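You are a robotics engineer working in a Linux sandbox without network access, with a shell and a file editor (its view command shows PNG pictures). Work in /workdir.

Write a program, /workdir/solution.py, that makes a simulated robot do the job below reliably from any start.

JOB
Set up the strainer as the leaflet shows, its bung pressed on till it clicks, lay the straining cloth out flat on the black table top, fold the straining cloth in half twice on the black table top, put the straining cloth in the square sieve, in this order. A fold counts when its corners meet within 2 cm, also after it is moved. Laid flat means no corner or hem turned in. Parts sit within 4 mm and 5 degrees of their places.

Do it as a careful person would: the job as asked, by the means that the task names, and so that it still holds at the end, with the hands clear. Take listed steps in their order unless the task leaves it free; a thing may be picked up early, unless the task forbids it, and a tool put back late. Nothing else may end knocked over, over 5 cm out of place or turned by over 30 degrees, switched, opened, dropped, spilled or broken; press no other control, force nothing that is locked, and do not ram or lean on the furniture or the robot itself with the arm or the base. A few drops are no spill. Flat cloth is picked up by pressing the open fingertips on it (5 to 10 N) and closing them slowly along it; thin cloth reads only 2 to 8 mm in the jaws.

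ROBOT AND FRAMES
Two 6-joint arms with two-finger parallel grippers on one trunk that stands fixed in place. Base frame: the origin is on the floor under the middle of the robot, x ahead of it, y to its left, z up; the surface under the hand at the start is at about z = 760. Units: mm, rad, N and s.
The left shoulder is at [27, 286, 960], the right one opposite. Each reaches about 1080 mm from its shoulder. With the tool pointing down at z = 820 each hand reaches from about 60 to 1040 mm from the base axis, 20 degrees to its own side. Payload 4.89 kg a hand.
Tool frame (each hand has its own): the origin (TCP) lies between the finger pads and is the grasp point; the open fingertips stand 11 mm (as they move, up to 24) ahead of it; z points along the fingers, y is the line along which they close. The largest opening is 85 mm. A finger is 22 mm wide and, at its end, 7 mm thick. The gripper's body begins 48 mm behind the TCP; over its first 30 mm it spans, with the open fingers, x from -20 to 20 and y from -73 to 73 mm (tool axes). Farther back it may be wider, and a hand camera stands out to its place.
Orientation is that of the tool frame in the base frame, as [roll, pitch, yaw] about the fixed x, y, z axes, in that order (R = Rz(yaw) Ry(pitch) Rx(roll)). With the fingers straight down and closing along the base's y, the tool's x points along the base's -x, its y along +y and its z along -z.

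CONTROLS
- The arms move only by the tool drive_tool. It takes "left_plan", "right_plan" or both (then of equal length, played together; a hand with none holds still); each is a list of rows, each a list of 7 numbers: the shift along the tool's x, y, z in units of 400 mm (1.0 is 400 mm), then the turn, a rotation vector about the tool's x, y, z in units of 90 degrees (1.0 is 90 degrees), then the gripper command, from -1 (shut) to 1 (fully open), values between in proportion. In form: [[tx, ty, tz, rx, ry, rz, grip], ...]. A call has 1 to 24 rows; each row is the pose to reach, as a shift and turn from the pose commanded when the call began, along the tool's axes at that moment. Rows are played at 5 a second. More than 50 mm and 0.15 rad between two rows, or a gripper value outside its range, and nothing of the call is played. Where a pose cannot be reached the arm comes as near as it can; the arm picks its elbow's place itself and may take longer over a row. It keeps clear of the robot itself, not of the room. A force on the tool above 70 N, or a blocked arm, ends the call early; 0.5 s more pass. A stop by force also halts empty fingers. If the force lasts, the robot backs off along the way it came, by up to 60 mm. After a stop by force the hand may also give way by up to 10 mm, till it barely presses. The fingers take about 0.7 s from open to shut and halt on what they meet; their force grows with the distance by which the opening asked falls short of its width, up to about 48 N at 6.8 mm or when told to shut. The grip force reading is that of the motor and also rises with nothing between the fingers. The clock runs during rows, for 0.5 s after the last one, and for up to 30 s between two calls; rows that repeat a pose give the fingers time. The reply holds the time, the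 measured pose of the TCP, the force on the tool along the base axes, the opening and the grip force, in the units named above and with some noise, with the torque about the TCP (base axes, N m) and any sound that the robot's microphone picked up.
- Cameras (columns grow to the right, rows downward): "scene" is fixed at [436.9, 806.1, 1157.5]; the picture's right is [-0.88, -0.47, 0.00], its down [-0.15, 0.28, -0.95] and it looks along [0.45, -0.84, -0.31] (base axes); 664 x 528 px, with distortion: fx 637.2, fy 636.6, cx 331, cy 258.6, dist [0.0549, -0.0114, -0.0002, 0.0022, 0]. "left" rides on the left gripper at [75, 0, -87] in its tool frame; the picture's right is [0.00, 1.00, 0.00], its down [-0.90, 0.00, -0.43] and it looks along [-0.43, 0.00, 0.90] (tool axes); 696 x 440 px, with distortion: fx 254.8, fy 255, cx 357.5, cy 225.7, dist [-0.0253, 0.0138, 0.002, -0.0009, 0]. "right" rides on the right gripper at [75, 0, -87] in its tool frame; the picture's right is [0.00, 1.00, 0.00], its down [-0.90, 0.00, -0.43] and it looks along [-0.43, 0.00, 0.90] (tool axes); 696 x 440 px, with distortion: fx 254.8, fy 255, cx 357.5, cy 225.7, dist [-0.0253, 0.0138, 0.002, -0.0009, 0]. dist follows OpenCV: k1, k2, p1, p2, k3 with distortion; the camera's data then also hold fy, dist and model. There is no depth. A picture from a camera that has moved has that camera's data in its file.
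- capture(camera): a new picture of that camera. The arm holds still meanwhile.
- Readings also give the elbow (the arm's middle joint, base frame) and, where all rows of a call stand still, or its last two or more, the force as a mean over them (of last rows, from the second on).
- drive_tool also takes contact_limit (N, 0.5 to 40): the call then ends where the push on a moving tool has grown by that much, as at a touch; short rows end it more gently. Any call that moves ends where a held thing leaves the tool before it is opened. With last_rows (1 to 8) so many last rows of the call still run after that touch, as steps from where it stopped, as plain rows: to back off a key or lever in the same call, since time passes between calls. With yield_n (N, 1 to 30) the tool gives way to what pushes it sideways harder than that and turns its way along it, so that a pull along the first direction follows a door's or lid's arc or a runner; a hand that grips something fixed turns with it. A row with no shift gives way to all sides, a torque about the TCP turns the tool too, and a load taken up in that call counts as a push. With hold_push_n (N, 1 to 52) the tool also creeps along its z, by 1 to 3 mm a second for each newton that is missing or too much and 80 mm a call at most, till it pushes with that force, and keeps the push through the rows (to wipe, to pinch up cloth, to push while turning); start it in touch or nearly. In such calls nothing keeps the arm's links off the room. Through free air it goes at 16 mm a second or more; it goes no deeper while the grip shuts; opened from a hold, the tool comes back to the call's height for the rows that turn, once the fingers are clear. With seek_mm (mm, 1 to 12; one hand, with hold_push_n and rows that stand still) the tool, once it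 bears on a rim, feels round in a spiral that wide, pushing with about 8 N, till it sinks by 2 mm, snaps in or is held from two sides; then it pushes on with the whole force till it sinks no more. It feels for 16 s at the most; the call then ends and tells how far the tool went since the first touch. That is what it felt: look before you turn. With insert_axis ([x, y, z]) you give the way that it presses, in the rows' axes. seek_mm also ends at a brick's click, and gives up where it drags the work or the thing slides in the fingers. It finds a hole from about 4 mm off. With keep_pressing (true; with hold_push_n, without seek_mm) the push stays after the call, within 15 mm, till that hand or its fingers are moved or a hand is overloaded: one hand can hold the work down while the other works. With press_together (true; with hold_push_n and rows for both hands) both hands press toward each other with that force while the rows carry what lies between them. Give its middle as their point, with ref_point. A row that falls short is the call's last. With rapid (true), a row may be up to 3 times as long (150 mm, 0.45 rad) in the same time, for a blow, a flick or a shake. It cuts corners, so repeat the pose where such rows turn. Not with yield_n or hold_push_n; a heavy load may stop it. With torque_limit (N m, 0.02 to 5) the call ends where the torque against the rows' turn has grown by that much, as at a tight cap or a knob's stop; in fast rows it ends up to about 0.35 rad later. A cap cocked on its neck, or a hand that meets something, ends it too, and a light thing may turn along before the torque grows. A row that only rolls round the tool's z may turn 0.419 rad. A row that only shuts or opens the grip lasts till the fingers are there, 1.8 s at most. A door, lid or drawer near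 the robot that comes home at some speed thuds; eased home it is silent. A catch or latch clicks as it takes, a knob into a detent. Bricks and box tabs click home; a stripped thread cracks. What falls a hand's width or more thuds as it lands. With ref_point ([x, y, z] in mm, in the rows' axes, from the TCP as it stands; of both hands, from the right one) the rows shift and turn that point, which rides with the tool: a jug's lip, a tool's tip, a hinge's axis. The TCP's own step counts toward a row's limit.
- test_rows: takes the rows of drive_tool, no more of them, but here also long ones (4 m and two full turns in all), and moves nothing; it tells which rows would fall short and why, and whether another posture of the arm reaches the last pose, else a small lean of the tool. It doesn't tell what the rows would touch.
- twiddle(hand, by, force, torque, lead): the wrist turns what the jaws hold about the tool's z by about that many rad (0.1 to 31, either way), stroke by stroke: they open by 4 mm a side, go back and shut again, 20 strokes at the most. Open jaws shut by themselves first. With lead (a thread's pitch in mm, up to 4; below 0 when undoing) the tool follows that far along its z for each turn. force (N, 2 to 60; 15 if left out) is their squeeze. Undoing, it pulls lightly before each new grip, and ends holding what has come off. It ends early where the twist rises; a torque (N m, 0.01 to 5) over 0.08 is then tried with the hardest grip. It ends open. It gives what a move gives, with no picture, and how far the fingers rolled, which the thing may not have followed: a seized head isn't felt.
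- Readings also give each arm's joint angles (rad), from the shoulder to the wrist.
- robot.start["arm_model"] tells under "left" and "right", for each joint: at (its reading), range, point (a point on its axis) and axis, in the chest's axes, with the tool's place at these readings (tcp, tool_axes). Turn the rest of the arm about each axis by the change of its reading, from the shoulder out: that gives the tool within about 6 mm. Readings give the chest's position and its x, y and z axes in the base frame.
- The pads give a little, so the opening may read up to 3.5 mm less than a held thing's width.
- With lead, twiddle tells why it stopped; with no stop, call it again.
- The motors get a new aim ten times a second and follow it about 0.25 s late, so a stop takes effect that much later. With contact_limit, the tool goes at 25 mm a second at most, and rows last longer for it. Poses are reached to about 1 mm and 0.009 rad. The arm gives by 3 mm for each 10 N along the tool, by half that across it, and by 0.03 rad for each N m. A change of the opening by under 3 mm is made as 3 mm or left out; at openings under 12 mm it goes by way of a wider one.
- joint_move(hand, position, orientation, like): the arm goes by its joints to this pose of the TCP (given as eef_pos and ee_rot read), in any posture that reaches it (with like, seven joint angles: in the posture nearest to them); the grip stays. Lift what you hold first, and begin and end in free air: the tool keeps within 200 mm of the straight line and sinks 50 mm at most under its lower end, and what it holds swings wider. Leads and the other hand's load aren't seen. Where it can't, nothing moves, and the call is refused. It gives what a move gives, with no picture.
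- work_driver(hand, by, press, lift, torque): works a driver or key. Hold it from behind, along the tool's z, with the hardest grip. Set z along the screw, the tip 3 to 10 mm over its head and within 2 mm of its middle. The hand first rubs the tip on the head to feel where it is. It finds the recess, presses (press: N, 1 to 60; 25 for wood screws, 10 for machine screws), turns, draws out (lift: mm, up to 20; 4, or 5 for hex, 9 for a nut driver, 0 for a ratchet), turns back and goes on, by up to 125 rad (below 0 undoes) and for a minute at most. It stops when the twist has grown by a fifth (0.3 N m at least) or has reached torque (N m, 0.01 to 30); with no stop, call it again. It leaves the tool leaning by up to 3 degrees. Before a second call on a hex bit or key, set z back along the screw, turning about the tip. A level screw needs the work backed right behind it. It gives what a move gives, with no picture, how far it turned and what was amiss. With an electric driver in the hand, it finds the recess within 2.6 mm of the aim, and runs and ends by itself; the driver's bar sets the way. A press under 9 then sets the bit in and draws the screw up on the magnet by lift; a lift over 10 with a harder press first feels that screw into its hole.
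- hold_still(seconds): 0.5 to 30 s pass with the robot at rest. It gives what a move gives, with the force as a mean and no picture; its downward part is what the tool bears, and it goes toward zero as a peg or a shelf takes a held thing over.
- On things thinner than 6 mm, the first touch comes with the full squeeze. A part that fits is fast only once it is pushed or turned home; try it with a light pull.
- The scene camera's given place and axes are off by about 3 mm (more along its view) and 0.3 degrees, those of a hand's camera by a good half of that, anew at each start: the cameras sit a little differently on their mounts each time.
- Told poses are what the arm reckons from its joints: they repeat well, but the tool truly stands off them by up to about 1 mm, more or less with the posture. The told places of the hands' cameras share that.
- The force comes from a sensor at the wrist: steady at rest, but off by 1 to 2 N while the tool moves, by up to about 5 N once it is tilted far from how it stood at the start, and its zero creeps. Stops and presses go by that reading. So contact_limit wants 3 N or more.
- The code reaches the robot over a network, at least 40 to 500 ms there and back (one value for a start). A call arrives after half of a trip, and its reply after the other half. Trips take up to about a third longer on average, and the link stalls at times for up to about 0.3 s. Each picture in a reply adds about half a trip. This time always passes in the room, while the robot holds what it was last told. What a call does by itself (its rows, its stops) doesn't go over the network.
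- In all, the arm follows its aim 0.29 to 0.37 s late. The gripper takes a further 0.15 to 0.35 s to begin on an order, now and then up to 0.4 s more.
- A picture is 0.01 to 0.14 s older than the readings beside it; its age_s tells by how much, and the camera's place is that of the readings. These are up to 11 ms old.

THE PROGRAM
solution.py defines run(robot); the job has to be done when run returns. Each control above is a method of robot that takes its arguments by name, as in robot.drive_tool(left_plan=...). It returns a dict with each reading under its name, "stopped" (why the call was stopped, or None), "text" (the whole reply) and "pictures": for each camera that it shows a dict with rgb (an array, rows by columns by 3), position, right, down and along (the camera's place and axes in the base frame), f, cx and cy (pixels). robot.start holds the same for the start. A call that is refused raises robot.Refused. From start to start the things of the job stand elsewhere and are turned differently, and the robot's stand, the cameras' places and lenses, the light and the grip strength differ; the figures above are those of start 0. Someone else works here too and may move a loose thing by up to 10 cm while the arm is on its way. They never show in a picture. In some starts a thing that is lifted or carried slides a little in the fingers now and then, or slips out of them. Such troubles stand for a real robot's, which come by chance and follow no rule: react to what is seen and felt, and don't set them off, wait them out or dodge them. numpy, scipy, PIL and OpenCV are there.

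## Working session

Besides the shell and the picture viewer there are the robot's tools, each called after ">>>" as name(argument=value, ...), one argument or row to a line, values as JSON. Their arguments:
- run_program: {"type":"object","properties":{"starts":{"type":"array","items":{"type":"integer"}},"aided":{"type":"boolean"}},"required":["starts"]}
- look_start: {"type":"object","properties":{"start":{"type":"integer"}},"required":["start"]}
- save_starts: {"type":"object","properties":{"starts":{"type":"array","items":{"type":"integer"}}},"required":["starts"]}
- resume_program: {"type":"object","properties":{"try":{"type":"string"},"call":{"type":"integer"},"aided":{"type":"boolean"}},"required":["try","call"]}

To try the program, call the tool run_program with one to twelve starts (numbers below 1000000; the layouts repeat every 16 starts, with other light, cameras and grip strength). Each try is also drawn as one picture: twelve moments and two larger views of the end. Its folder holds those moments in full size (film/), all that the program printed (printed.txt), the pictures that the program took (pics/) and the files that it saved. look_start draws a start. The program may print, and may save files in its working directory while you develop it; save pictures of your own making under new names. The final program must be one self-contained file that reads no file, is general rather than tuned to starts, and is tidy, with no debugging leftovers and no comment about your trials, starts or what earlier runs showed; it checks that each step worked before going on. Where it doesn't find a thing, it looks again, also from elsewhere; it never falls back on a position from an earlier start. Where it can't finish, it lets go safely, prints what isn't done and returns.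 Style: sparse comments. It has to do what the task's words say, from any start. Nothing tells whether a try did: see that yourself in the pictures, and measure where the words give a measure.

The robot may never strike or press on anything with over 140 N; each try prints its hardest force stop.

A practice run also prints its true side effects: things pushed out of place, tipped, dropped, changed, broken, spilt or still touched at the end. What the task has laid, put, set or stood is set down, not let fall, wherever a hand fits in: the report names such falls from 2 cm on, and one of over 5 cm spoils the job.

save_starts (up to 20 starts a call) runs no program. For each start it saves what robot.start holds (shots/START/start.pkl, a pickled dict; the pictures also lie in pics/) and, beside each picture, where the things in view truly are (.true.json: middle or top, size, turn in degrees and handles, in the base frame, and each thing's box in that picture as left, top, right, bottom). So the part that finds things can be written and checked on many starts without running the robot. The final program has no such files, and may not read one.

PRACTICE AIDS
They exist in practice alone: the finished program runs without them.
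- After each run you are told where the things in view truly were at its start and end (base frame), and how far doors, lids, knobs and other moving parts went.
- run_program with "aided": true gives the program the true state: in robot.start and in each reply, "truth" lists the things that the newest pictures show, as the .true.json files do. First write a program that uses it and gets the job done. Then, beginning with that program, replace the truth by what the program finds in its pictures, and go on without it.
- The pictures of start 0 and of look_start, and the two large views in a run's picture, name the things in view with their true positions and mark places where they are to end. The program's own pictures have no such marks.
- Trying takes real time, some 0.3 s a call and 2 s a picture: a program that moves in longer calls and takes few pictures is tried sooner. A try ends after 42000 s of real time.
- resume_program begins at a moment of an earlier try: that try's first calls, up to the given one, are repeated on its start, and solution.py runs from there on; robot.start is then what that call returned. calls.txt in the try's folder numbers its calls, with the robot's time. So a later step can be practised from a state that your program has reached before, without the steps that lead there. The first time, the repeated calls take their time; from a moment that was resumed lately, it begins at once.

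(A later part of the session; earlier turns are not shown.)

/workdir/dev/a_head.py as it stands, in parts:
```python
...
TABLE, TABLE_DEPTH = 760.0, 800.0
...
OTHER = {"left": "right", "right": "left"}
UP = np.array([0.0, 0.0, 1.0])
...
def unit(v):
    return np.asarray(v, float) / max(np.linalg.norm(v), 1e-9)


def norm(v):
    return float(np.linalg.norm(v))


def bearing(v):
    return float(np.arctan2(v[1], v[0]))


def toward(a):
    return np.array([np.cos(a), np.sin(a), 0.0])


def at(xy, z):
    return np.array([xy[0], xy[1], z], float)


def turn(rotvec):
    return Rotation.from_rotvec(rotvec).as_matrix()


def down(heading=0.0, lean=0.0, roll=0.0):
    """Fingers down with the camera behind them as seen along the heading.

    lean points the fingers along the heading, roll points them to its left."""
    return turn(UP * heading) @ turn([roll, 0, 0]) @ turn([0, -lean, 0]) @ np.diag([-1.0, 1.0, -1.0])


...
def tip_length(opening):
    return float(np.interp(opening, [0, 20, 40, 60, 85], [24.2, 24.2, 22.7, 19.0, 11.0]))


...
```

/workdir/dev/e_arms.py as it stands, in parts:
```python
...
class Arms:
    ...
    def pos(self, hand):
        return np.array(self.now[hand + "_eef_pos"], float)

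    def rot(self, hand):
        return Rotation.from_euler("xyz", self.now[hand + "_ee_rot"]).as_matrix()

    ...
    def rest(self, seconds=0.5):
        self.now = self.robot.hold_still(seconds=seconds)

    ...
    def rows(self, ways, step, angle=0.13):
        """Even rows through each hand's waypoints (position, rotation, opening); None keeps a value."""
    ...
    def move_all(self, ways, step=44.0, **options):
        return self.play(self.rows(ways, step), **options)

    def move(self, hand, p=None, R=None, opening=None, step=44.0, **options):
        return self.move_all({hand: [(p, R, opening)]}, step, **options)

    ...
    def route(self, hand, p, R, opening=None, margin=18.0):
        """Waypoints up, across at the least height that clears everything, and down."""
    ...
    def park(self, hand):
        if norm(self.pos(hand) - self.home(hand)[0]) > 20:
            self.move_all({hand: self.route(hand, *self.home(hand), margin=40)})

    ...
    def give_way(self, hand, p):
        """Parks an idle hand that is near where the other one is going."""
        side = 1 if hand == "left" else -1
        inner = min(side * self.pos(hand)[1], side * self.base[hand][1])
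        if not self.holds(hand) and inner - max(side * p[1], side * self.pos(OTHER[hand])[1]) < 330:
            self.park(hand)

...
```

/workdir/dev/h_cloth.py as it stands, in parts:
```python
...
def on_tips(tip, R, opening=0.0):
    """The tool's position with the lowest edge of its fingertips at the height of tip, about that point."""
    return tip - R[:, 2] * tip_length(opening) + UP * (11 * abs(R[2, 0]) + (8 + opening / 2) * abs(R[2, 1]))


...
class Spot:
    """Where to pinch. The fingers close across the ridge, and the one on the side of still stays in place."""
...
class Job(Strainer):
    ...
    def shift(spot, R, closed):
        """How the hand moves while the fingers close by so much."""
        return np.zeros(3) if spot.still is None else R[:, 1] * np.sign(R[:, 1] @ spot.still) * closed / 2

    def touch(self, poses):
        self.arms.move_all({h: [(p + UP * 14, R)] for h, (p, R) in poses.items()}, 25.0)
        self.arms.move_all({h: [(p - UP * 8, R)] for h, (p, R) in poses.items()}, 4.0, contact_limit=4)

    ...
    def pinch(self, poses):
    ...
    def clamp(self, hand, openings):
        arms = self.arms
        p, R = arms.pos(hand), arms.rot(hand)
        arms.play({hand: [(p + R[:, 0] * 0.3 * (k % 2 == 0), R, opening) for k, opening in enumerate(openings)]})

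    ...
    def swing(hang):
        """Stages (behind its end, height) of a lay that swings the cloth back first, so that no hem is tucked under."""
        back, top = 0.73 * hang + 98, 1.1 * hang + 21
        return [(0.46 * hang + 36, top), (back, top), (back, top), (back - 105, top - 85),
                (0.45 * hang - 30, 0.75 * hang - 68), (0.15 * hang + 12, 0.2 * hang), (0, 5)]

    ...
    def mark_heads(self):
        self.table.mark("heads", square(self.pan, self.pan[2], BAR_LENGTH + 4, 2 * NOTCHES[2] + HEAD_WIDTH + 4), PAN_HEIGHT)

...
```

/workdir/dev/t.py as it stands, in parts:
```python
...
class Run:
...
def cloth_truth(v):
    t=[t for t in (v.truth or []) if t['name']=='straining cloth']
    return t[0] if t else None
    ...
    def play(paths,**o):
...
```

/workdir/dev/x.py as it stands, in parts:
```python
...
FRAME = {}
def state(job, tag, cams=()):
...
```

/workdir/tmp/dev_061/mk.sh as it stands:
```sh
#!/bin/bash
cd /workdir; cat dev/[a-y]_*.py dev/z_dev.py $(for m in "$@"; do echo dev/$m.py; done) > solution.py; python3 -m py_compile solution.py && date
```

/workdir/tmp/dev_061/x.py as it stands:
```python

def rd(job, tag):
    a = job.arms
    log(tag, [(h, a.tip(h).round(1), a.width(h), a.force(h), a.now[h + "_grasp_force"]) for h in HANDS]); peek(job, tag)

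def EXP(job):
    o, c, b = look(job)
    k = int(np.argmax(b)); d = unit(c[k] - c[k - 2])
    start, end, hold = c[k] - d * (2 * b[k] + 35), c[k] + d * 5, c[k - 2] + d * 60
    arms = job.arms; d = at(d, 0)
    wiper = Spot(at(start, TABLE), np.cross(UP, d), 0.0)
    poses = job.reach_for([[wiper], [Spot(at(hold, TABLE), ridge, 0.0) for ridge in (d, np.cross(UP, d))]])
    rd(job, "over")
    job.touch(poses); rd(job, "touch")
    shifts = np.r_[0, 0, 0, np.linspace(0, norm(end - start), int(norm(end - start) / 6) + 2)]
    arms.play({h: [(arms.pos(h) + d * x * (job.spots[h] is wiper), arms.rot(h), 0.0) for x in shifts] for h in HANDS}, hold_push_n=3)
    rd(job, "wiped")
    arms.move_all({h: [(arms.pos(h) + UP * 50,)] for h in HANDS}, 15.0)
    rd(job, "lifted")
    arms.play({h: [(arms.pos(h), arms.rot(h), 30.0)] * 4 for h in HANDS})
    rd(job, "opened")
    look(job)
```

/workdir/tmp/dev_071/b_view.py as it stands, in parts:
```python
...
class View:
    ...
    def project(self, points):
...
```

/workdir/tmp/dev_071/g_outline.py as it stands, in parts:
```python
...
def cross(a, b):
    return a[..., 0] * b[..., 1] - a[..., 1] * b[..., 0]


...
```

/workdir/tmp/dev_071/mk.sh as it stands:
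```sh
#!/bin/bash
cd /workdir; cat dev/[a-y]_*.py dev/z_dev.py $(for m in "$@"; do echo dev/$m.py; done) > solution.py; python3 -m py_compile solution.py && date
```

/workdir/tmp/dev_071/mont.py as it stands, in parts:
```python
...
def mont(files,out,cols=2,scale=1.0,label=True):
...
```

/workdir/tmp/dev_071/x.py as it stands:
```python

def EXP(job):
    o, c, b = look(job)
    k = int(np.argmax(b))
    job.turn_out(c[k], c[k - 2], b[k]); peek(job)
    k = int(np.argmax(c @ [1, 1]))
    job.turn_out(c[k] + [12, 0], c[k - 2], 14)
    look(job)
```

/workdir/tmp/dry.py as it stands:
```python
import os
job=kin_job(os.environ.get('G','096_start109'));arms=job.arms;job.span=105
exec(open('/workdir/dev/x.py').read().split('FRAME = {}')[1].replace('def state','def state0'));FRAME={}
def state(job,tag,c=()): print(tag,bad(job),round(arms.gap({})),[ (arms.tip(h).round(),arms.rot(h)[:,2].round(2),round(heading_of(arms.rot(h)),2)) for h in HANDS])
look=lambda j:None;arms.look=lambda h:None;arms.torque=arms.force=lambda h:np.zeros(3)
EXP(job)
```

View /workdir/tmp/a.png

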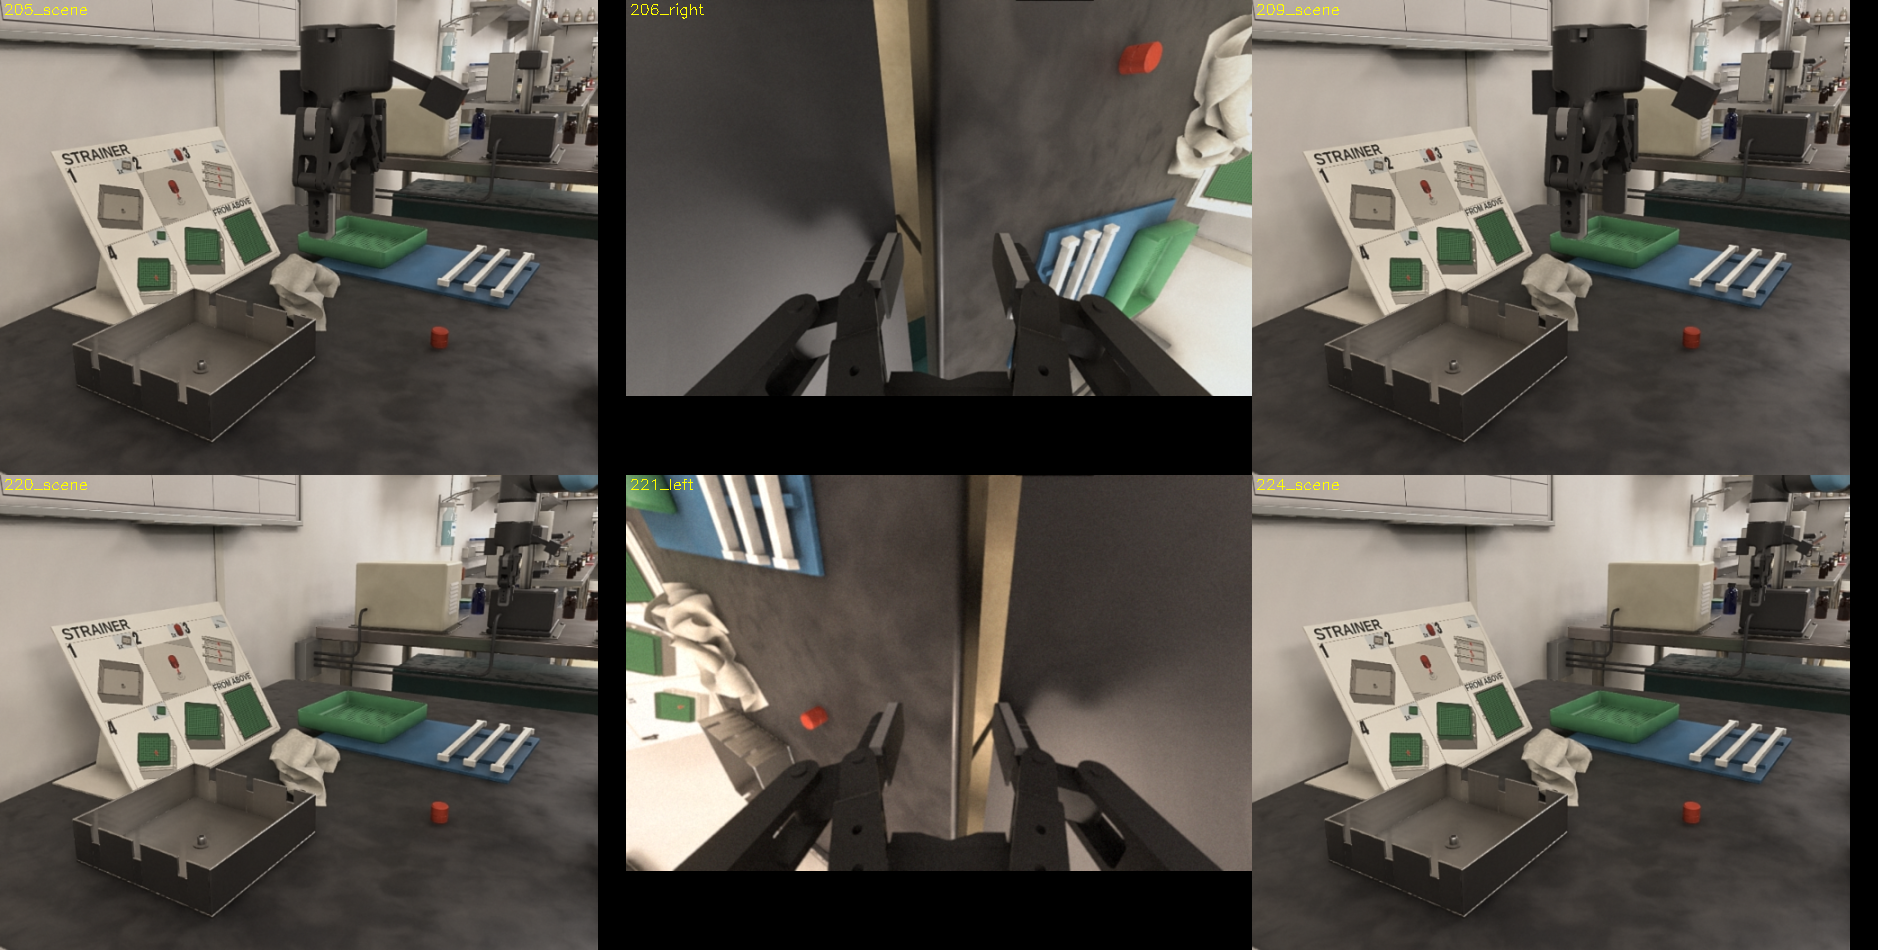

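View /workdir/runs/101_start15/film.png

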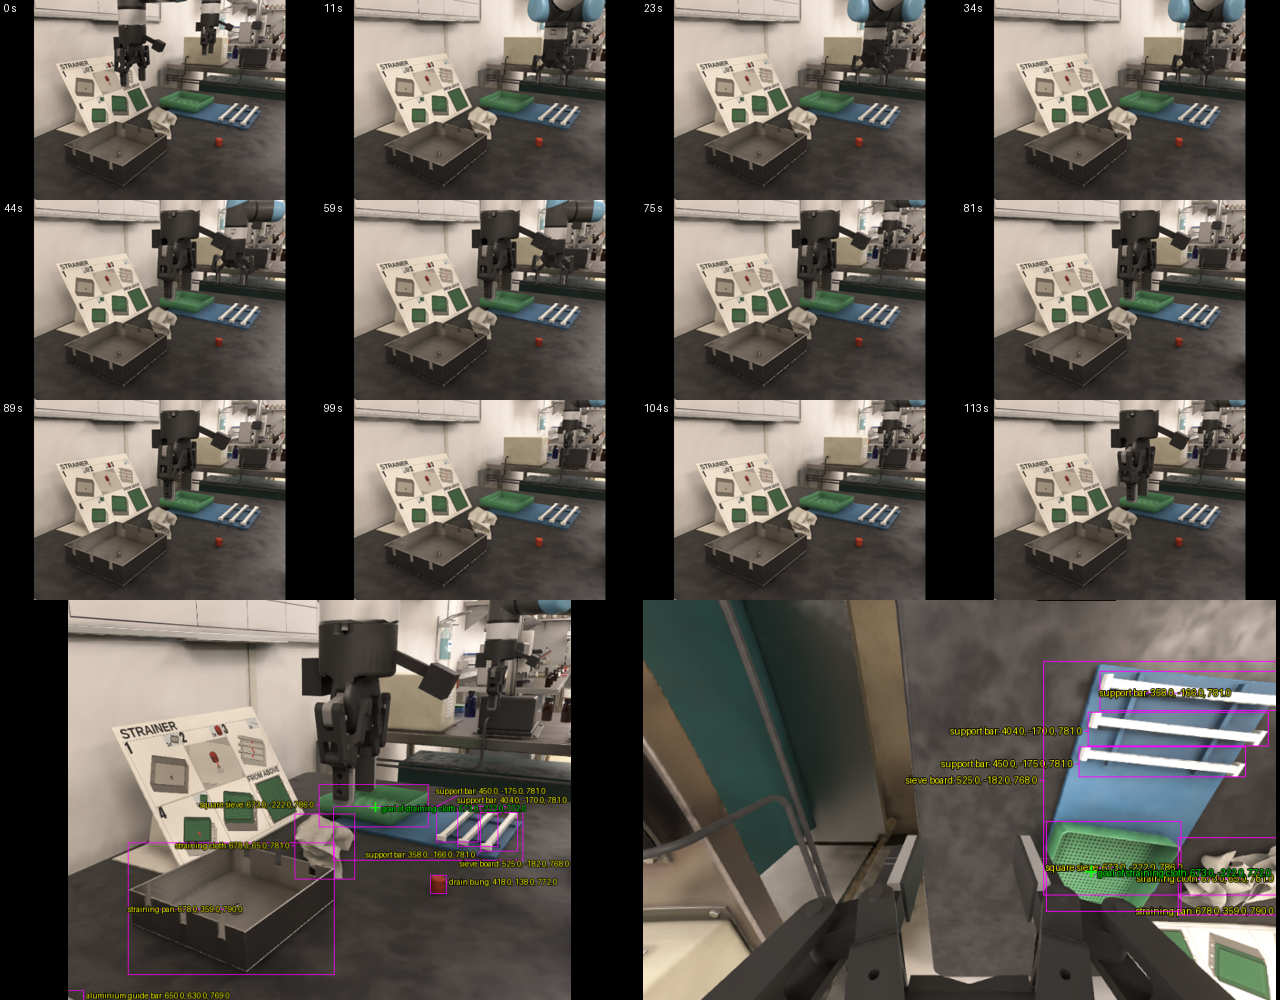

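```bash
cd /workdir
for d in 098_start109 099_start109; do grep -v truth runs/$d/log.txt | cut -c1-200; done
dev/py <<'E'
ims=[];px=440
for d in ('098_start109','099_start109'):
  r=Run(d)
  for n in range(1,min(len(r),12)+1):
    v=r[n]
    if v.meta['cam']=='scene': 
        t=cloth_truth(v);c=v.project(np.array(t['centre']));sz=220
    else:
        h=v.meta['cam'];c=v.project(np.array(v.meta['now'][h+'_eef_pos'])+v.tool[:,2]*15);sz=170
    im=cv2.resize(cv2.getRectSubPix(bgr(v),(sz,sz),(float(c[0]),float(c[1]))),(px,px),interpolation=cv2.INTER_CUBIC)
    if v.meta['cam']!='scene':
        lo,hi=np.percentile(im,[25,99.5]);im=np.clip((im-lo*.6)/(hi-lo*.6)*255,0,255).astype(np.uint8)
    cv2.putText(im,f"{d[:3]} p{n} {v.meta.get('tag')}",(3,14),0,.5,(0,255,255),1);ims.append(im)
mont(ims,'/workdir/tmp/a.png',6,0.75)
E
```

```text
[5 566s p0] edge 42.3 [ 0.3 -0.1  6.7] torque 0.2718423801632938
[7 569s p1] edge 21.7 [1.6 1.4 7.2] torque 0.19172433803154854
[9 570s p2] edge 16.4 [2.1 0.5 5.3] torque 0.15098213986222692
[11 572s p3] edge 2.8 [1.5 1.  6.7] torque 0.010868726645779396
[13 572s p5] RESULT edge [(84.7, -0.1, 258.3), (2.8, 6.7, 0.6)] [[183, 117, 4], [163, -147, 1], [163, -146, 8], [182, 118, 7]] gap 265
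[15 574s p6] RESULT lean [(84.7, -0.1, 258.3), (2.8, 0.1, 7.2)] [[182, 118, 4], [162, -146, 1], [163, -145, 8], [181, 119, 7]] gap 265
[17 574s p7] plan [0] [('left', array([436.,  62.]), 0.0)]
[22 587s p7] pinched [('left', 2.1)]
[23 587s p8] RESULT both [(2.1, -0.4, 8.2), (2.8, 0.0, 7.0)] [[167, 122, 4], [139, -150, 1], [139, -150, 8], [166, 123, 7]] gap 275
[25 595s p8] span 102.5148318562678
[27 595s p10] RESULT hung [(1.8, -1.6, 187.0), (2.8, 0.1, 186.4)] [[146, -117, 111], [96, -49, 20], [85, -100, 73], [174, -116, 105]] gap 133
[29 595s p12] lay [434.  61.] [-1.  0.] 1 0 0.5
[34 602s p13] RESULT laid [(1.8, 1.4, 11.6), (2.8, 0.6, 12.6)] [[8, -111, 7], [83, -40, 9], [22, -111, 1], [39, -97, 4]] gap 103
[38 608s p15] RESULT off [(44.1, -0.6, 95.2), (43.8, -0.5, 96.3)] [[3, -112, 6], [80, -44, 9], [16, -112, 1], [34, -100, 4]] gap 102
[41 612s p17] quad [[394.0, -19.0], [519.0, -43.0], [573.0, 134.0], [421.0, 134.0]] [127. 185. 152. 155.] [5. 1. 7. 1.] 40.8 0.28 0.0
[42 612s p18] RESULT end [(84.7, -0.3, 341.4), (85.0, 0.1, 341.3)] [[3, -112, 6], [80, -44, 9], [16, -112, 1], [34, -100, 4]] gap 102
[5 568s p0] edge 3.8 [-0.9 -0.4  6.6] torque 0.01016923852425382
[6 568s p1] RESULT edge [(84.7, 0.0, 258.3), (3.8, 6.6, 0.6)] [[310, -75, 5], [0, -60, 1], [1, -65, 5], [306, -75, 8]] gap 310
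[9 570s p3] RESULT up [(84.7, -0.1, 258.2), (2.4, -0.3, 44.2)] [[308, -76, 5], [-3, -37, 1], [12, -65, 44], [303, -76, 8]] gap 313
[12 573s p5] RESULT mid [(84.7, 0.2, 258.2), (2.4, 0.4, 109.1)] [[301, -78, 5], [97, -19, 67], [154, -76, 105], [297, -78, 9]] gap 221
[14 576s p6] RESULT high [(84.7, 0.1, 258.2), (2.4, -0.1, 42.5)] [[302, -78, 4], [210, -3, 14], [293, -77, 38], [297, -78, 9]] gap 119
[16 578s p7] RESULT low [(84.7, 0.0, 258.3), (2.4, 0.4, 10.2)] [[301, -78, 3], [214, 2, 21], [276, -65, 15], [298, -78, 7]] gap 119
[19 580s p9] RESULT open [(84.7, -0.1, 258.3), (22.4, 2.5, 10.1)] [[304, -78, 2], [209, 2, 13], [285, -61, 23], [300, -79, 5]] gap 124
[21 583s p10]    >> right hand out of reach, approached as far as the arm can: row 7 (row 7: joint 3 at its end (1 is at the shoulder); short by 7.0 mm and 0.0 rad)
[21 583s p10] Traceback (most recent call last):
  File "solution.py", line 2622, in run
    main(Spy(robot))
    ~~~~^^^^^^^^^^^^
  File "solution.py", line 2652, in main
    EXP(job)
    ~~~^^^^^
  File "solution.py", line 2712, in EXP
    arms.move_all({"right": [(arms.pos("right") - along * 14 + u * 36,), (arms.pos("right") - along * 90 + u * 36,)]}, 8.0)
    ~~~~~~~~~~~~~^^^^^^^^^^^^^^^^^^^^^^^^^^^^^^^^^^^^^^^^^^^^^^^^^^^^^^^^^^^^^^^^^^^^^^^^^^^^^^^^^^^^^^^^^^^^^^^^^^^^^^^^^^
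  File "solution.py", line 868, in move_all
    return self.play(self.rows(ways, step), **options)
           ~~~~~~~~~^^^^^^^^^^^^^^^^^^^^^^^^^^^^^^^^^^
  File "solution.py", line 842, in play
    raise Mishap(f"the {hand} hand can't get there")
<run_path>.Mishap: the right hand can't get there
```

View /workdir/tmp/a.png

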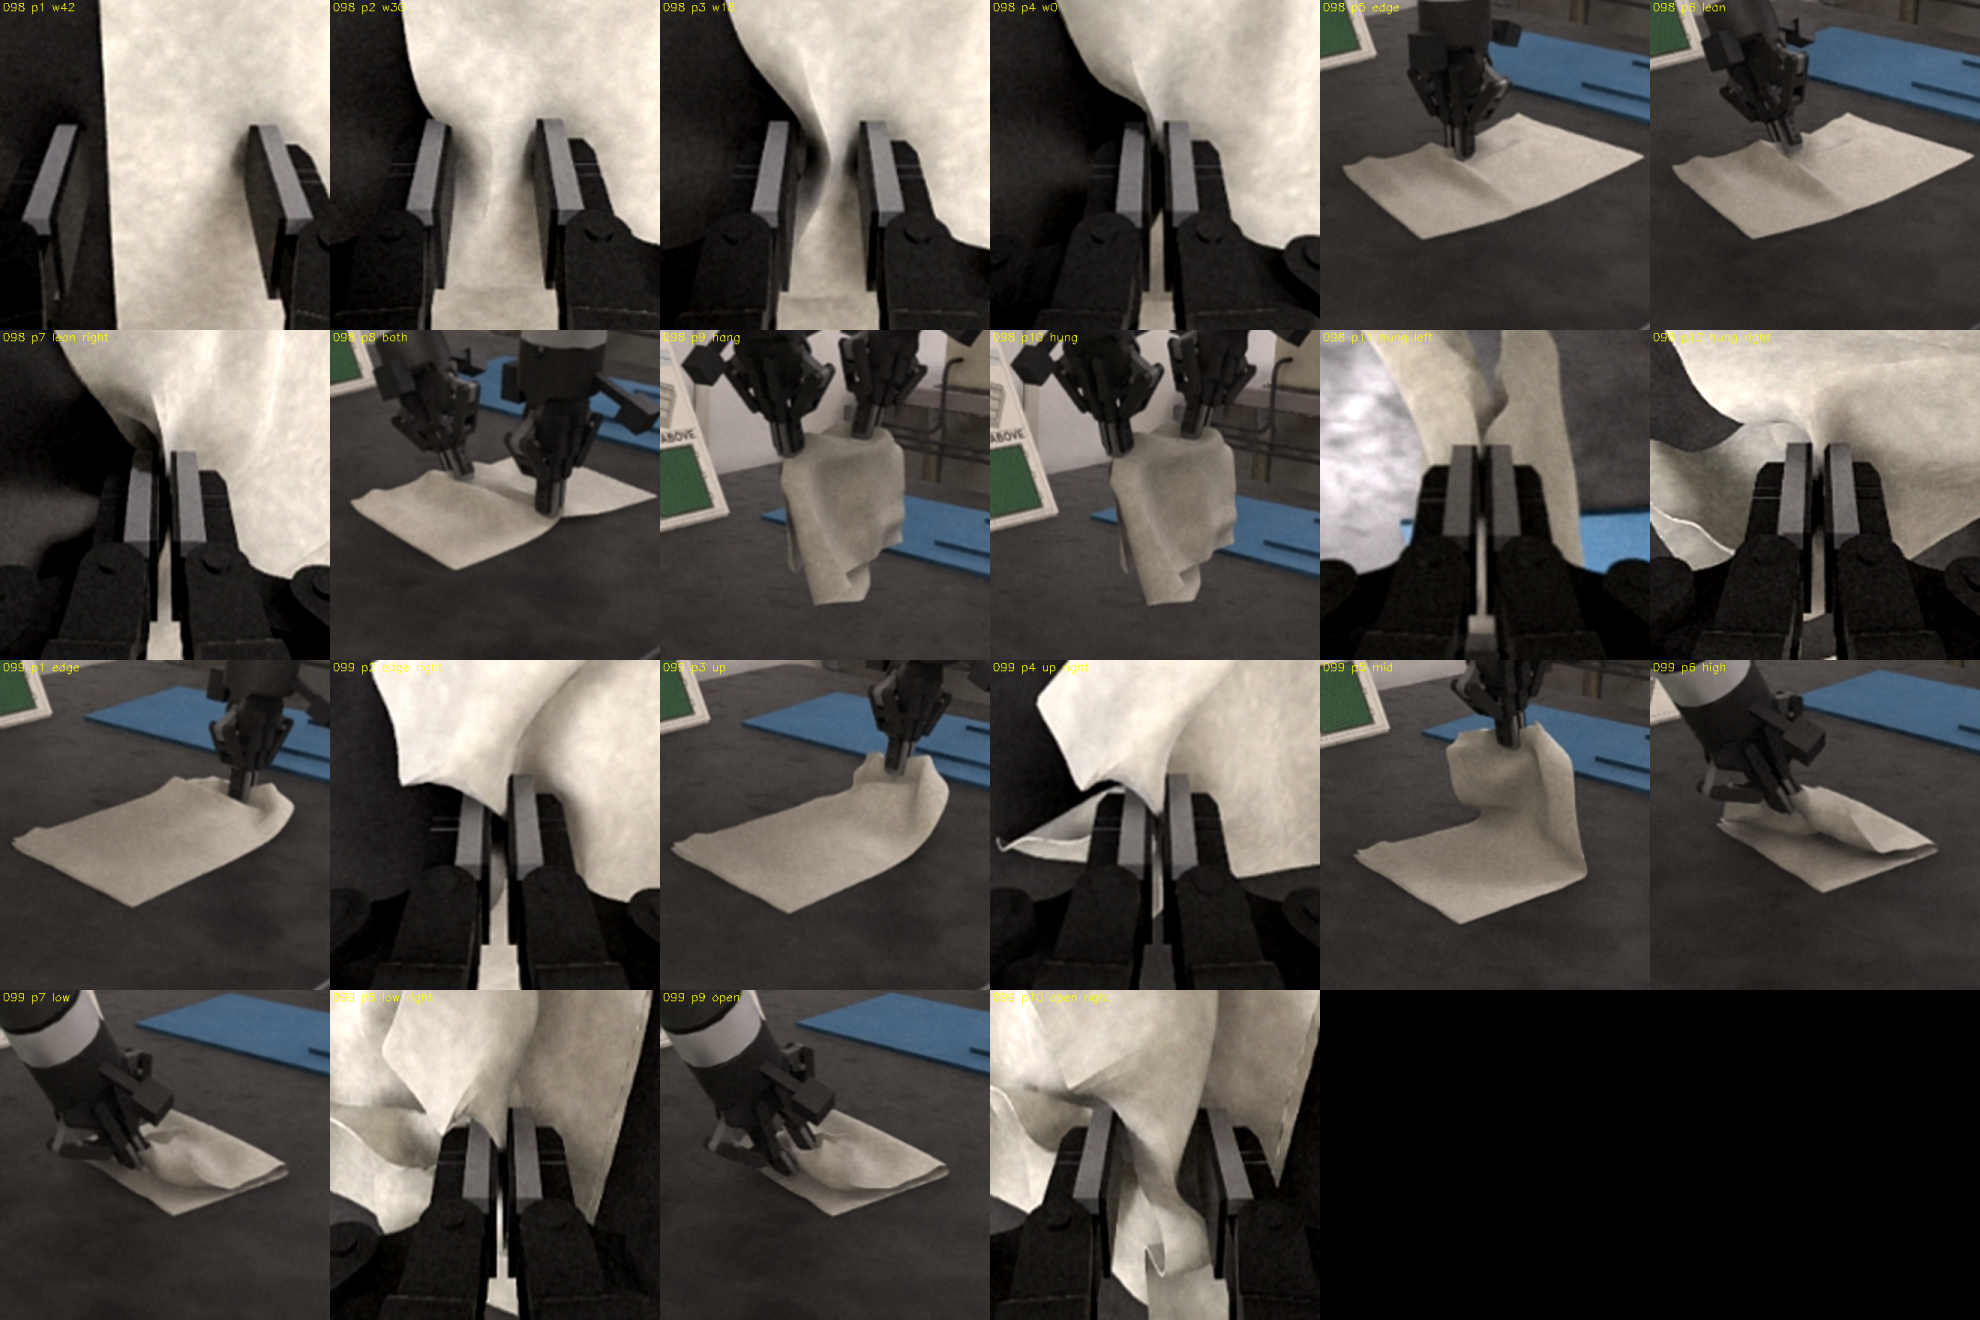

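```bash
cd /workdir
python3 - <<'E'
s=open('dev/x.py').read()
s=s[:s.index('def EXP')]+'''def slanted(inward, slant, heading):
    return turn(np.cross(inward, UP) * slant) @ down(heading)

def scoop1(job, hand, place, inward, heading, opening, slide=28):
    arms = job.arms
    R = slanted(inward, 0.9, heading)
    n = R[:, 1] * np.sign(R[2, 1])
    p = place - inward * 6 + UP * 6.3 + n * opening / 2 - R[:, 2] * tip_length(opening)
    arms.give_way(OTHER[hand], p)
    arms.move_all({hand: arms.route(hand, p + UP * 50, R, opening)})
    job.touch({hand: (p, R)})
    state(job, "touch", [hand])
    arms.move(hand, arms.pos(hand) + UP * 0.8 + inward * slide, step=4.0)
    state(job, "slid", [hand])
    p = arms.pos(hand)
    steps = list(np.arange(opening - 6, 12, -6.0)) + [0, 0, 0]
    last = [opening] + steps
    arms.play({hand: [(p - n * (opening - w0) / 2 + R[:, 0] * 0.3 * (k % 2) * (k < len(steps) - 2), R, w) for k, (w, w0) in enumerate(zip(steps, last))]})
    state(job, "shut", [hand])

def release(job, hand):
    arms = job.arms
    along = arms.rot(hand)[:, 2]
    with suppress(Slipped):
        job.clamp(hand, (14, 18, 18))
    arms.move(hand, arms.pos(hand) - along * 30 - unit(at(along, 0)) * 8, None, 18.0, step=6.0)
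    arms.move(hand, arms.pos(hand) + UP * 70, step=12.0)

def EXP(job):
    arms = job.arms
    C, D = np.array([420.5, 219, TABLE]), np.array([421, -96, TABLE])
    u = unit(D - C); v = np.cross(UP, u); FRAME.update(a=C, d=u); job.folds = 1; job.mark_heads()
    L = norm(D - C)
    P = lambda a, b, z: C + u * a + v * b + UP * z
    h0 = bearing(u)
    scoop1(job, "right", P(L - 22, 0, 0), v, h0, 26.0)
    arms.park("left")
    way = []
    for a, z, roll, slant in ((L - 30, 35, 0.1, 0.95), (L - 62, 82, 0.25, 1.05), (L / 2 + 40, 112, 0.42, 1.1), (L / 2 - 15, 116, 0.58, 1.1), (75, 85, 0.78, 1.05), (34, 42, 0.93, 0.95), (22, 16, 1, 0.9)):
        R = slanted(v, slant, h0 + roll * np.pi)
        way.append((P(a, 20, z) - R[:, 2] * 24, R))
    arms.move_all({"right": way[:3]}, 14.0)
    state(job, "up")
    arms.move_all({"right": way[3:5]}, 14.0)
    state(job, "over")
    arms.move_all({"right": way[5:]}, 10.0)
    state(job, "low", ["right"])
    release(job, "right")
    state(job, "off")
    look(job)
    arms.park("right")
    scoop1(job, "left", P(70, 0, 0), v, h0, 44.0)
    R = slanted(v, 0.1, h0)
    tip = arms.tip("left")
    arms.move("left", on_tips(tip + v * 75 + UP * 175, R), R, step=12.0)
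    arms.rest(1.0)
    state(job, "hang", ["left"])
    stages = job.swing(142)
    way = []
    for (behind, height), lean in zip(stages, np.interp(range(7), [2, 6], [0.1, 0.8])):
        R = slanted(v, lean, h0)
        way.append((on_tips(at(tip, TABLE) + v * behind + UP * height, R), R))
    arms.move_all({"left": way[:1]}, 20.0)
    arms.rest(1.0)
    arms.play(arms.rows({"left": way[1:-1]}, 149.0, 0.44), rapid=True)
    arms.move_all({"left": way[-1:]}, 12.0)
    state(job, "laid")
    release(job, "left")
    look(job)
    state(job, "end")
'''
open('dev/x.py','w').write(s)
E
dev/mk.sh stdata m18 x; dev/py < tmp/dry.py
```

```text
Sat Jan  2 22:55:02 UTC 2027
touch {('slack', '?'): -17} 439 [(array([ 440.,  460., 1019.]), array([ 0.,  0., -1.]), 0.0), (array([423., -74., 772.]), array([ 0.78,  0.  , -0.62]), -1.57)]
slid {} 434 [(array([ 440.,  460., 1019.]), array([ 0.,  0., -1.]), 0.0), (array([451., -74., 773.]), array([ 0.78,  0.  , -0.62]), -1.57)]
shut {} 440 [(array([ 440.,  460., 1019.]), array([ 0.,  0., -1.]), 0.0), (array([443., -74., 762.]), array([ 0.78,  0.  , -0.62]), -1.57)]
up {} 336 [(array([ 440.,  460., 1019.]), array([ 0.,  0., -1.]), 0.0), (array([441.,  22., 872.]), array([ 0.89,  0.  , -0.45]), -0.11)]
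over {} 270 [(array([ 440.,  460., 1019.]), array([ 0.,  0., -1.]), 0.0), (array([441., 144., 845.]), array([ 0.87,  0.  , -0.5 ]), 0.54)]
low {} 255 [(array([ 440.,  460., 1019.]), array([ 0.,  0., -1.]), 0.0), (array([441., 197., 776.]), array([ 0.78,  0.  , -0.62]), -4.71)]
off {} 209 [(array([ 440.,  460., 1019.]), array([ 0.,  0., -1.]), 0.0), (array([409., 197., 865.]), array([ 0.78,  0.  , -0.62]), -4.71)]
touch {} 544 [(array([428., 149., 779.]), array([ 0.78,  0.  , -0.62]), -1.57), (array([ 440., -460., 1006.]), array([ 0.,  0., -1.]), 0.0)]
slid {} 537 [(array([456., 149., 780.]), array([ 0.78,  0.  , -0.62]), -1.57), (array([ 440., -460., 1006.]), array([ 0.,  0., -1.]), 0.0)]
shut {} 545 [(array([444., 149., 761.]), array([ 0.78,  0.  , -0.62]), -1.57), (array([ 440., -460., 1006.]), array([ 0.,  0., -1.]), 0.0)]
hang {} 495 [(array([519., 149., 937.]), array([ 0.1,  0. , -1. ]), -1.57), (array([ 440., -460., 1006.]), array([ 0.,  0., -1.]), 0.0)]
laid {} 534 [(array([444., 149., 771.]), array([ 0.72,  0.  , -0.7 ]), -1.57), (array([ 440., -460., 1006.]), array([ 0.,  0., -1.]), 0.0)]
end {} 520 [(array([415., 149., 862.]), array([ 0.72,  0.  , -0.7 ]), -1.57), (array([ 440., -460., 1006.]), array([ 0.,  0., -1.]), 0.0)]
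```

>>> resume_program(
  try="096_start109",
  call=304,
  aided=true,
)

```text
start 109: the program ran to its end; ended at 584 s after 21 calls; force stops 0; side effects: none; picture: runs/102_start109/film.png
truly, at the start (base frame, mm): straining pan middle [719.0, 371.0, 790.0], turned -17.0 degrees; support bar middle [494.0, -309.0, 781.0], turned -85.0 degrees; support bar middle [540.0, -305.0, 781.0], turned -85.0 degrees; support bar middle [585.0, -301.0, 781.0], turned -85.0 degrees; square sieve middle [774.0, -347.0, 786.0], turned -131.0 degrees; drain bung middle [423.0, 261.0, 772.0], turned -119.0 degrees; straining cloth middle [659.0, 8.0, 782.0], its own corners [[626.0, -18.0, 761.0], [708.0, -55.0, 761.0], [724.0, 2.0, 818.0], [543.0, 118.0, 761.0]], 26% lying open; black table top top [675.0, 100.0, 760.0], turned 0.0 degrees; square sieve top [774.0, -347.0, 772.0], turned -131.0 degrees; sieve board middle [661.0, -294.0, 768.0], turned -85.0 degrees; aluminium guide bar middle [700.0, 630.0, 769.0], turned -2.0 degrees
truly, at the end (base frame, mm): straining pan middle [719.0, 371.0, 790.0], turned -17.0 degrees; support bar middle [698.0, 305.0, 803.0], turned 163.0 degrees; support bar middle [720.0, 371.0, 803.0], turned -17.0 degrees; support bar middle [739.0, 438.0, 803.0], turned -17.0 degrees; square sieve middle [718.0, 371.0, 827.0], turned 163.0 degrees; straining cloth middle [509.0, 62.0, 761.0], its own corners [[578.0, 221.0, 765.0], [590.0, -91.0, 761.0], [590.0, -90.0, 769.0], [578.0, 218.0, 768.0]], 51% lying open; black table top top [675.0, 100.0, 760.0], turned 0.0 degrees; square sieve top [718.0, 371.0, 813.0], turned -17.0 degrees; aluminium guide bar middle [700.0, 630.0, 769.0], turned -2.0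 degrees
<run_path>.Mishap: the right hand can't get there
```

```bash
cd /workdir; dev/hp 220 6 up,over,low,off,hang,laid,end,shut
```

```text
102_start109
[5 565s p1] RESULT touch [(84.7, -0.1, 257.8), (25.2, 1.3, 15.0)] [[-2, 159, 4], [315, 159, 1], [314, 159, 9], [2, 158, 8]] gap 317
[8 568s p3] RESULT slid [(84.7, -0.2, 257.8), (25.5, 0.0, 16.1)] [[-2, 158, 5], [310, 169, 1], [309, 169, 9], [1, 157, 8]] gap 312
[11 570s p5] RESULT shut [(84.7, -0.2, 257.8), (0.0, 0.2, 5.2)] [[-2, 158, 5], [310, 169, 1], [309, 169, 9], [1, 157, 8]] gap 312
[14 574s p7] RESULT up [(84.7, -0.3, 257.8), (0.0, -0.3, 112.1)] [[-2, 158, 5], [310, 169, 1], [309, 169, 9], [1, 157, 8]] gap 312
[16 577s p8] RESULT over [(84.7, -0.3, 257.8), (0.0, -0.2, 84.9)] [[-2, 158, 5], [310, 169, 1], [309, 169, 9], [1, 157, 8]] gap 312
[18 580s p9] RESULT low [(84.7, -0.2, 257.8), (0.0, -0.3, 15.7)] [[-2, 158, 5], [310, 169, 1], [309, 169, 9], [1, 157, 8]] gap 312
[21 584s p10]    >> right hand out of reach, approached as far as the arm can: row 5 (row 5: the arm would meet the other arm; short by 5.0 mm and 0.0 rad)
[21 584s p10] Traceback (most recent call last):
  File "solution.py", line 2622, in run
    main(Spy(robot))
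    ~~~~^^^^^^^^^^^^
  File "solution.py", line 2652, in main
    EXP(job)
    ~~~^^^^^
  File "solution.py", line 2716, in EXP
    release(job, "right")
    ~~~~~~~^^^^^^^^^^^^^^
  File "solution.py", line 2694, in release
    arms.move(hand, arms.pos(hand) - along * 30 - unit(at(along, 0)) * 8, None, 18.0, step=6.0)
    ~~~~~~~~~^^^^^^^^^^^^^^^^^^^^^^^^^^^^^^^^^^^^^^^^^^^^^^^^^^^^^^^^^^^^^^^^^^^^^^^^^^^^^^^^^^
  File "solution.py", line 871, in move
    return self.move_all({hand: [(p, R, opening)]}, step, **options)
           ~~~~~~~~~~~~~^^^^^^^^^^^^^^^^^^^^^^^^^^^^^^^^^^^^^^^^^^^^
  File "solution.py", line 868, in move_all
    return self.play(self.rows(ways, step), **options)
           ~~~~~~~~~^^^^^^^^^^^^^^^^^^^^^^^^^^^^^^^^^^
  File "solution.py", line 842, in play
    raise Mishap(f"the {hand} hand can't get there")
<run_path>.Mishap: the right hand can't get there
```

View /workdir/tmp/a.png

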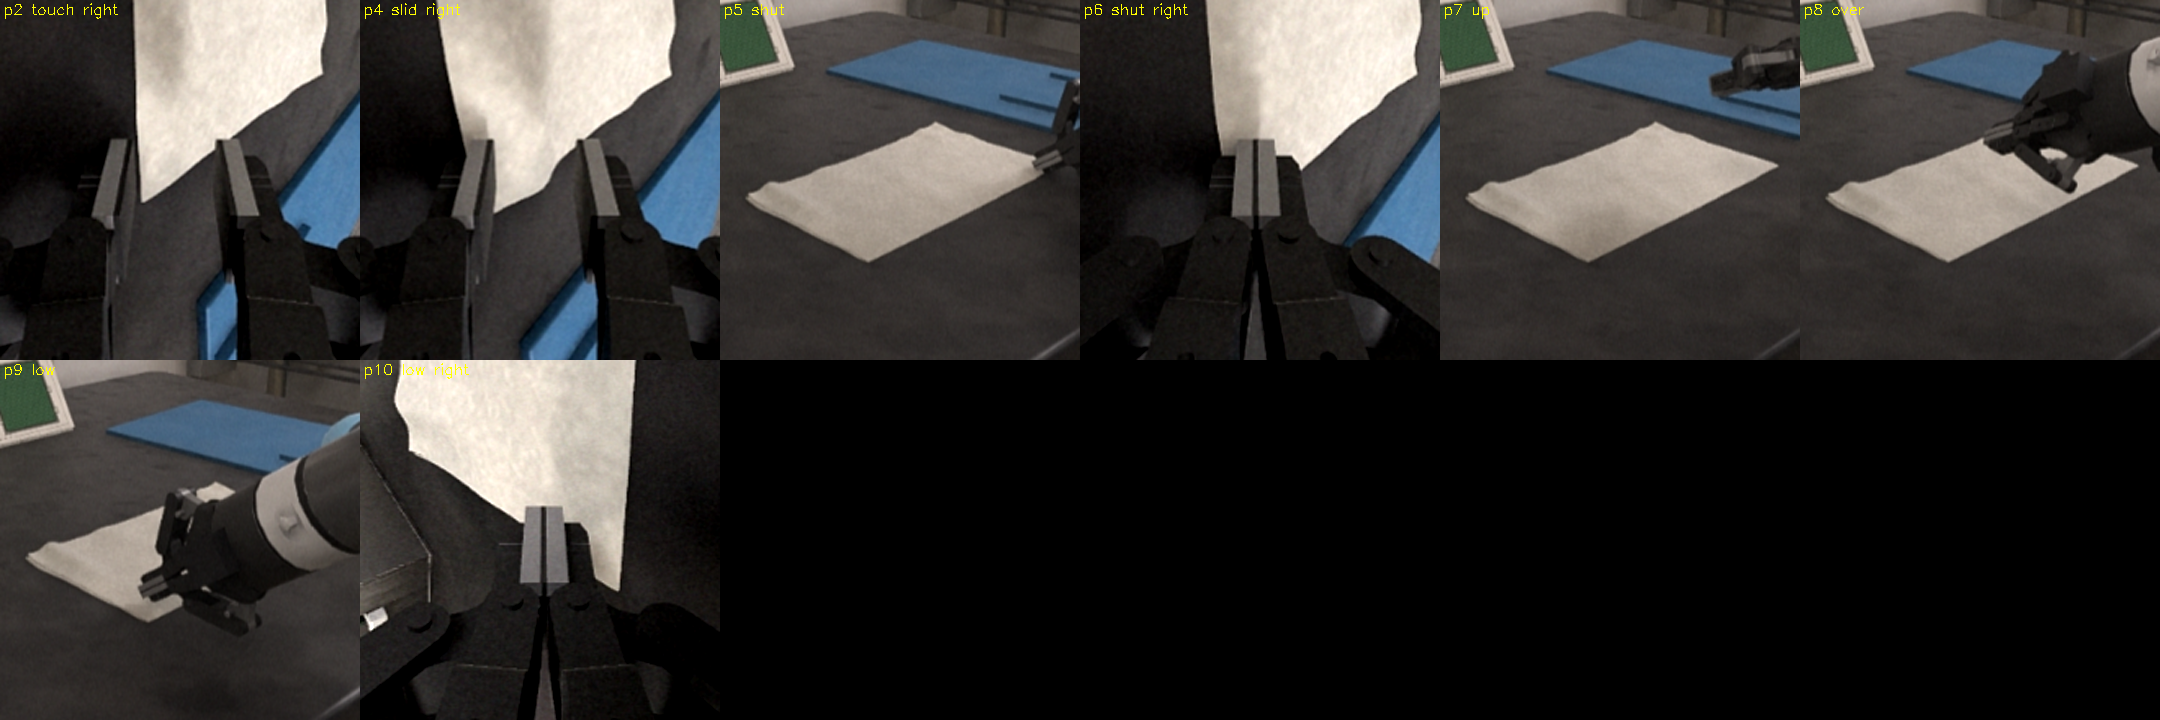

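```bash
cd /workdir
python3 - <<'E'
s=open('dev/x.py').read()
s=s[:s.index('def EXP')]+'''def edge_pinch(job, hand, place, inward, heading, opening=32.0):
    arms = job.arms
    R = down(heading); spot = Spot(place + inward * (opening / 2 - 6), toward(heading), opening, still=inward)
    p = on_tips(spot.place, R, opening)
    arms.give_way(OTHER[hand], p)
    arms.move_all({hand: arms.route(hand, p + UP * 50, R, opening)})
    job.spots, job.stills = {hand: spot}, {hand: R.T @ job.shift(spot, R, 1)}
    job.pinch({hand: (p, R)})

def tilt(job, hand, tip, inward, slants, heading):
    job.arms.move_all({hand: [(on_tips(tip, R), R) for R in (slanted(inward, s, heading) for s in slants)]}, 10.0)

def EXP(job):
    arms = job.arms
    C, D = np.array([420.5, 219, TABLE]), np.array([421, -96, TABLE])
    u = unit(D - C); v = np.cross(UP, u); FRAME.update(a=C, d=u); job.folds = 1; job.mark_heads()
    L = norm(D - C)
    P = lambda a, b, z: C + u * a + v * b + UP * z
    h0 = bearing(-u)
    edge_pinch(job, "right", P(L - 78, 0, 0), v, h0)
    state(job, "pinch", ["right"])
    tip = at(arms.tip("right"), TABLE + 2)
    tilt(job, "right", tip - v * 8, v, (-0.6,), h0)
    state(job, "kink", ["right"])
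    tilt(job, "right", tip - v * 8, v, (0.9,), h0)
    release(job, "right")
    state(job, "bow", ["right"])
    arms.park("right")
    edge_pinch(job, "left", P(22, 0, 0), v, h0)
    state(job, "pinch2", ["left"])
    way = []
    for a, z, roll, slant in ((24, 14, 0, 0.7), (30, 35, 0.1, 0.95), (62, 82, 0.25, 1.05), (L / 2 - 40, 112, 0.42, 1.1), (L / 2 + 15, 116, 0.58, 1.1), (L - 75, 85, 0.78, 1.05), (L - 34, 42, 0.93, 0.95), (L - 22, 14, 1, 0.9)):
        R = slanted(v, slant, h0 - roll * np.pi)
        way.append((P(a, 20, z) - R[:, 2] * 24, R))
    arms.move_all({"left": way[:4]}, 14.0)
    state(job, "up")
    arms.move_all({"left": way[4:6]}, 14.0)
    state(job, "over")
    arms.move_all({"left": way[6:]}, 10.0)
    state(job, "low", ["left"])
    release(job, "left")
    state(job, "off")
    look(job)
    arms.park("right")
    h0 = bearing(u)
    scoop1(job, "left", P(L - 78, 4, 0), v, h0, 44.0)
    R = slanted(v, 0.1, h0)
    tip = arms.tip("left")
    arms.move("left", on_tips(tip + v * 75 + UP * 175, R), R, step=12.0)
    arms.rest(1.0)
    state(job, "hang", ["left"])
    stages = job.swing(142)
    way = []
    for (behind, height), lean in zip(stages, np.interp(range(7), [2, 6], [0.1, 0.8])):
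        R = slanted(v, lean, h0)
        way.append((on_tips(P(L - 130, 0, 0) + v * behind + UP * height, R), R))
    arms.move_all({"left": way[:1]}, 20.0)
    arms.rest(1.0)
    arms.play(arms.rows({"left": way[1:-1]}, 149.0, 0.44), rapid=True)
    arms.move_all({"left": way[-1:]}, 12.0)
    state(job, "laid")
    release(job, "left")
    look(job)
    state(job, "end")
'''
open('dev/x.py','w').write(s)
E
dev/mk.sh stdata m18 x; dev/py < tmp/dry.py
```

```text
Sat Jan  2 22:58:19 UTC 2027
pinched [('right', 4.0)]
pinch {} 362 [(array([ 440.,  460., 1019.]), array([ 0.,  0., -1.]), 0.0), (array([447., -18., 768.]), array([-0., -0., -1.]), -4.71)]
kink {} 394 [(array([ 440.,  460., 1019.]), array([ 0.,  0., -1.]), 0.0), (array([439., -18., 767.]), array([-0.56, -0.  , -0.83]), -4.71)]
bow {} 405 [(array([ 440.,  460., 1019.]), array([ 0.,  0., -1.]), 0.0), (array([407., -18., 857.]), array([ 0.78,  0.  , -0.62]), -4.71)]
pinched [('left', 4.0)]
pinch2 {} 522 [(array([447., 197., 768.]), array([-0., -0., -1.]), -4.71), (array([ 440., -460., 1006.]), array([ 0.,  0., -1.]), 0.0)]
up {} 448 [(array([441., 102., 872.]), array([ 0.89,  0.  , -0.45]), 0.12), (array([ 440., -460., 1006.]), array([ 0.,  0., -1.]), 0.0)]
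over {} 374 [(array([441., -21., 845.]), array([ 0.87,  0.  , -0.5 ]), -0.54), (array([ 440., -460., 1006.]), array([ 0.,  0., -1.]), 0.0)]
low {} 347 [(array([441., -74., 774.]), array([ 0.78,  0.  , -0.62]), -1.57), (array([ 440., -460., 1006.]), array([ 0.,  0., -1.]), 0.0)]
off {} 318 [(array([410., -74., 863.]), array([ 0.78,  0.  , -0.62]), -1.57), (array([ 440., -460., 1006.]), array([ 0.,  0., -1.]), 0.0)]
touch {} 394 [(array([433., -18., 779.]), array([ 0.78,  0.  , -0.62]), -1.57), (array([ 440., -460., 1006.]), array([ 0.,  0., -1.]), 0.0)]
slid {} 385 [(array([461., -18., 780.]), array([ 0.78,  0.  , -0.62]), -1.57), (array([ 440., -460., 1006.]), array([ 0.,  0., -1.]), 0.0)]
shut {} 397 [(array([449., -18., 761.]), array([ 0.78,  0.  , -0.62]), -1.57), (array([ 440., -460., 1006.]), array([ 0.,  0., -1.]), 0.0)]
hang {} 331 [(array([524., -18., 937.]), array([ 0.1,  0. , -1. ]), -1.57), (array([ 440., -460., 1006.]), array([ 0.,  0., -1.]), 0.0)]
laid {} 437 [(array([421.,  34., 771.]), array([ 0.72,  0.  , -0.7 ]), -1.57), (array([ 440., -460., 1006.]), array([ 0.,  0., -1.]), 0.0)]
end {} 418 [(array([391.,  34., 862.]), array([ 0.72,  0.  , -0.7 ]), -1.57), (array([ 440., -460., 1006.]), array([ 0.,  0., -1.]), 0.0)]
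```

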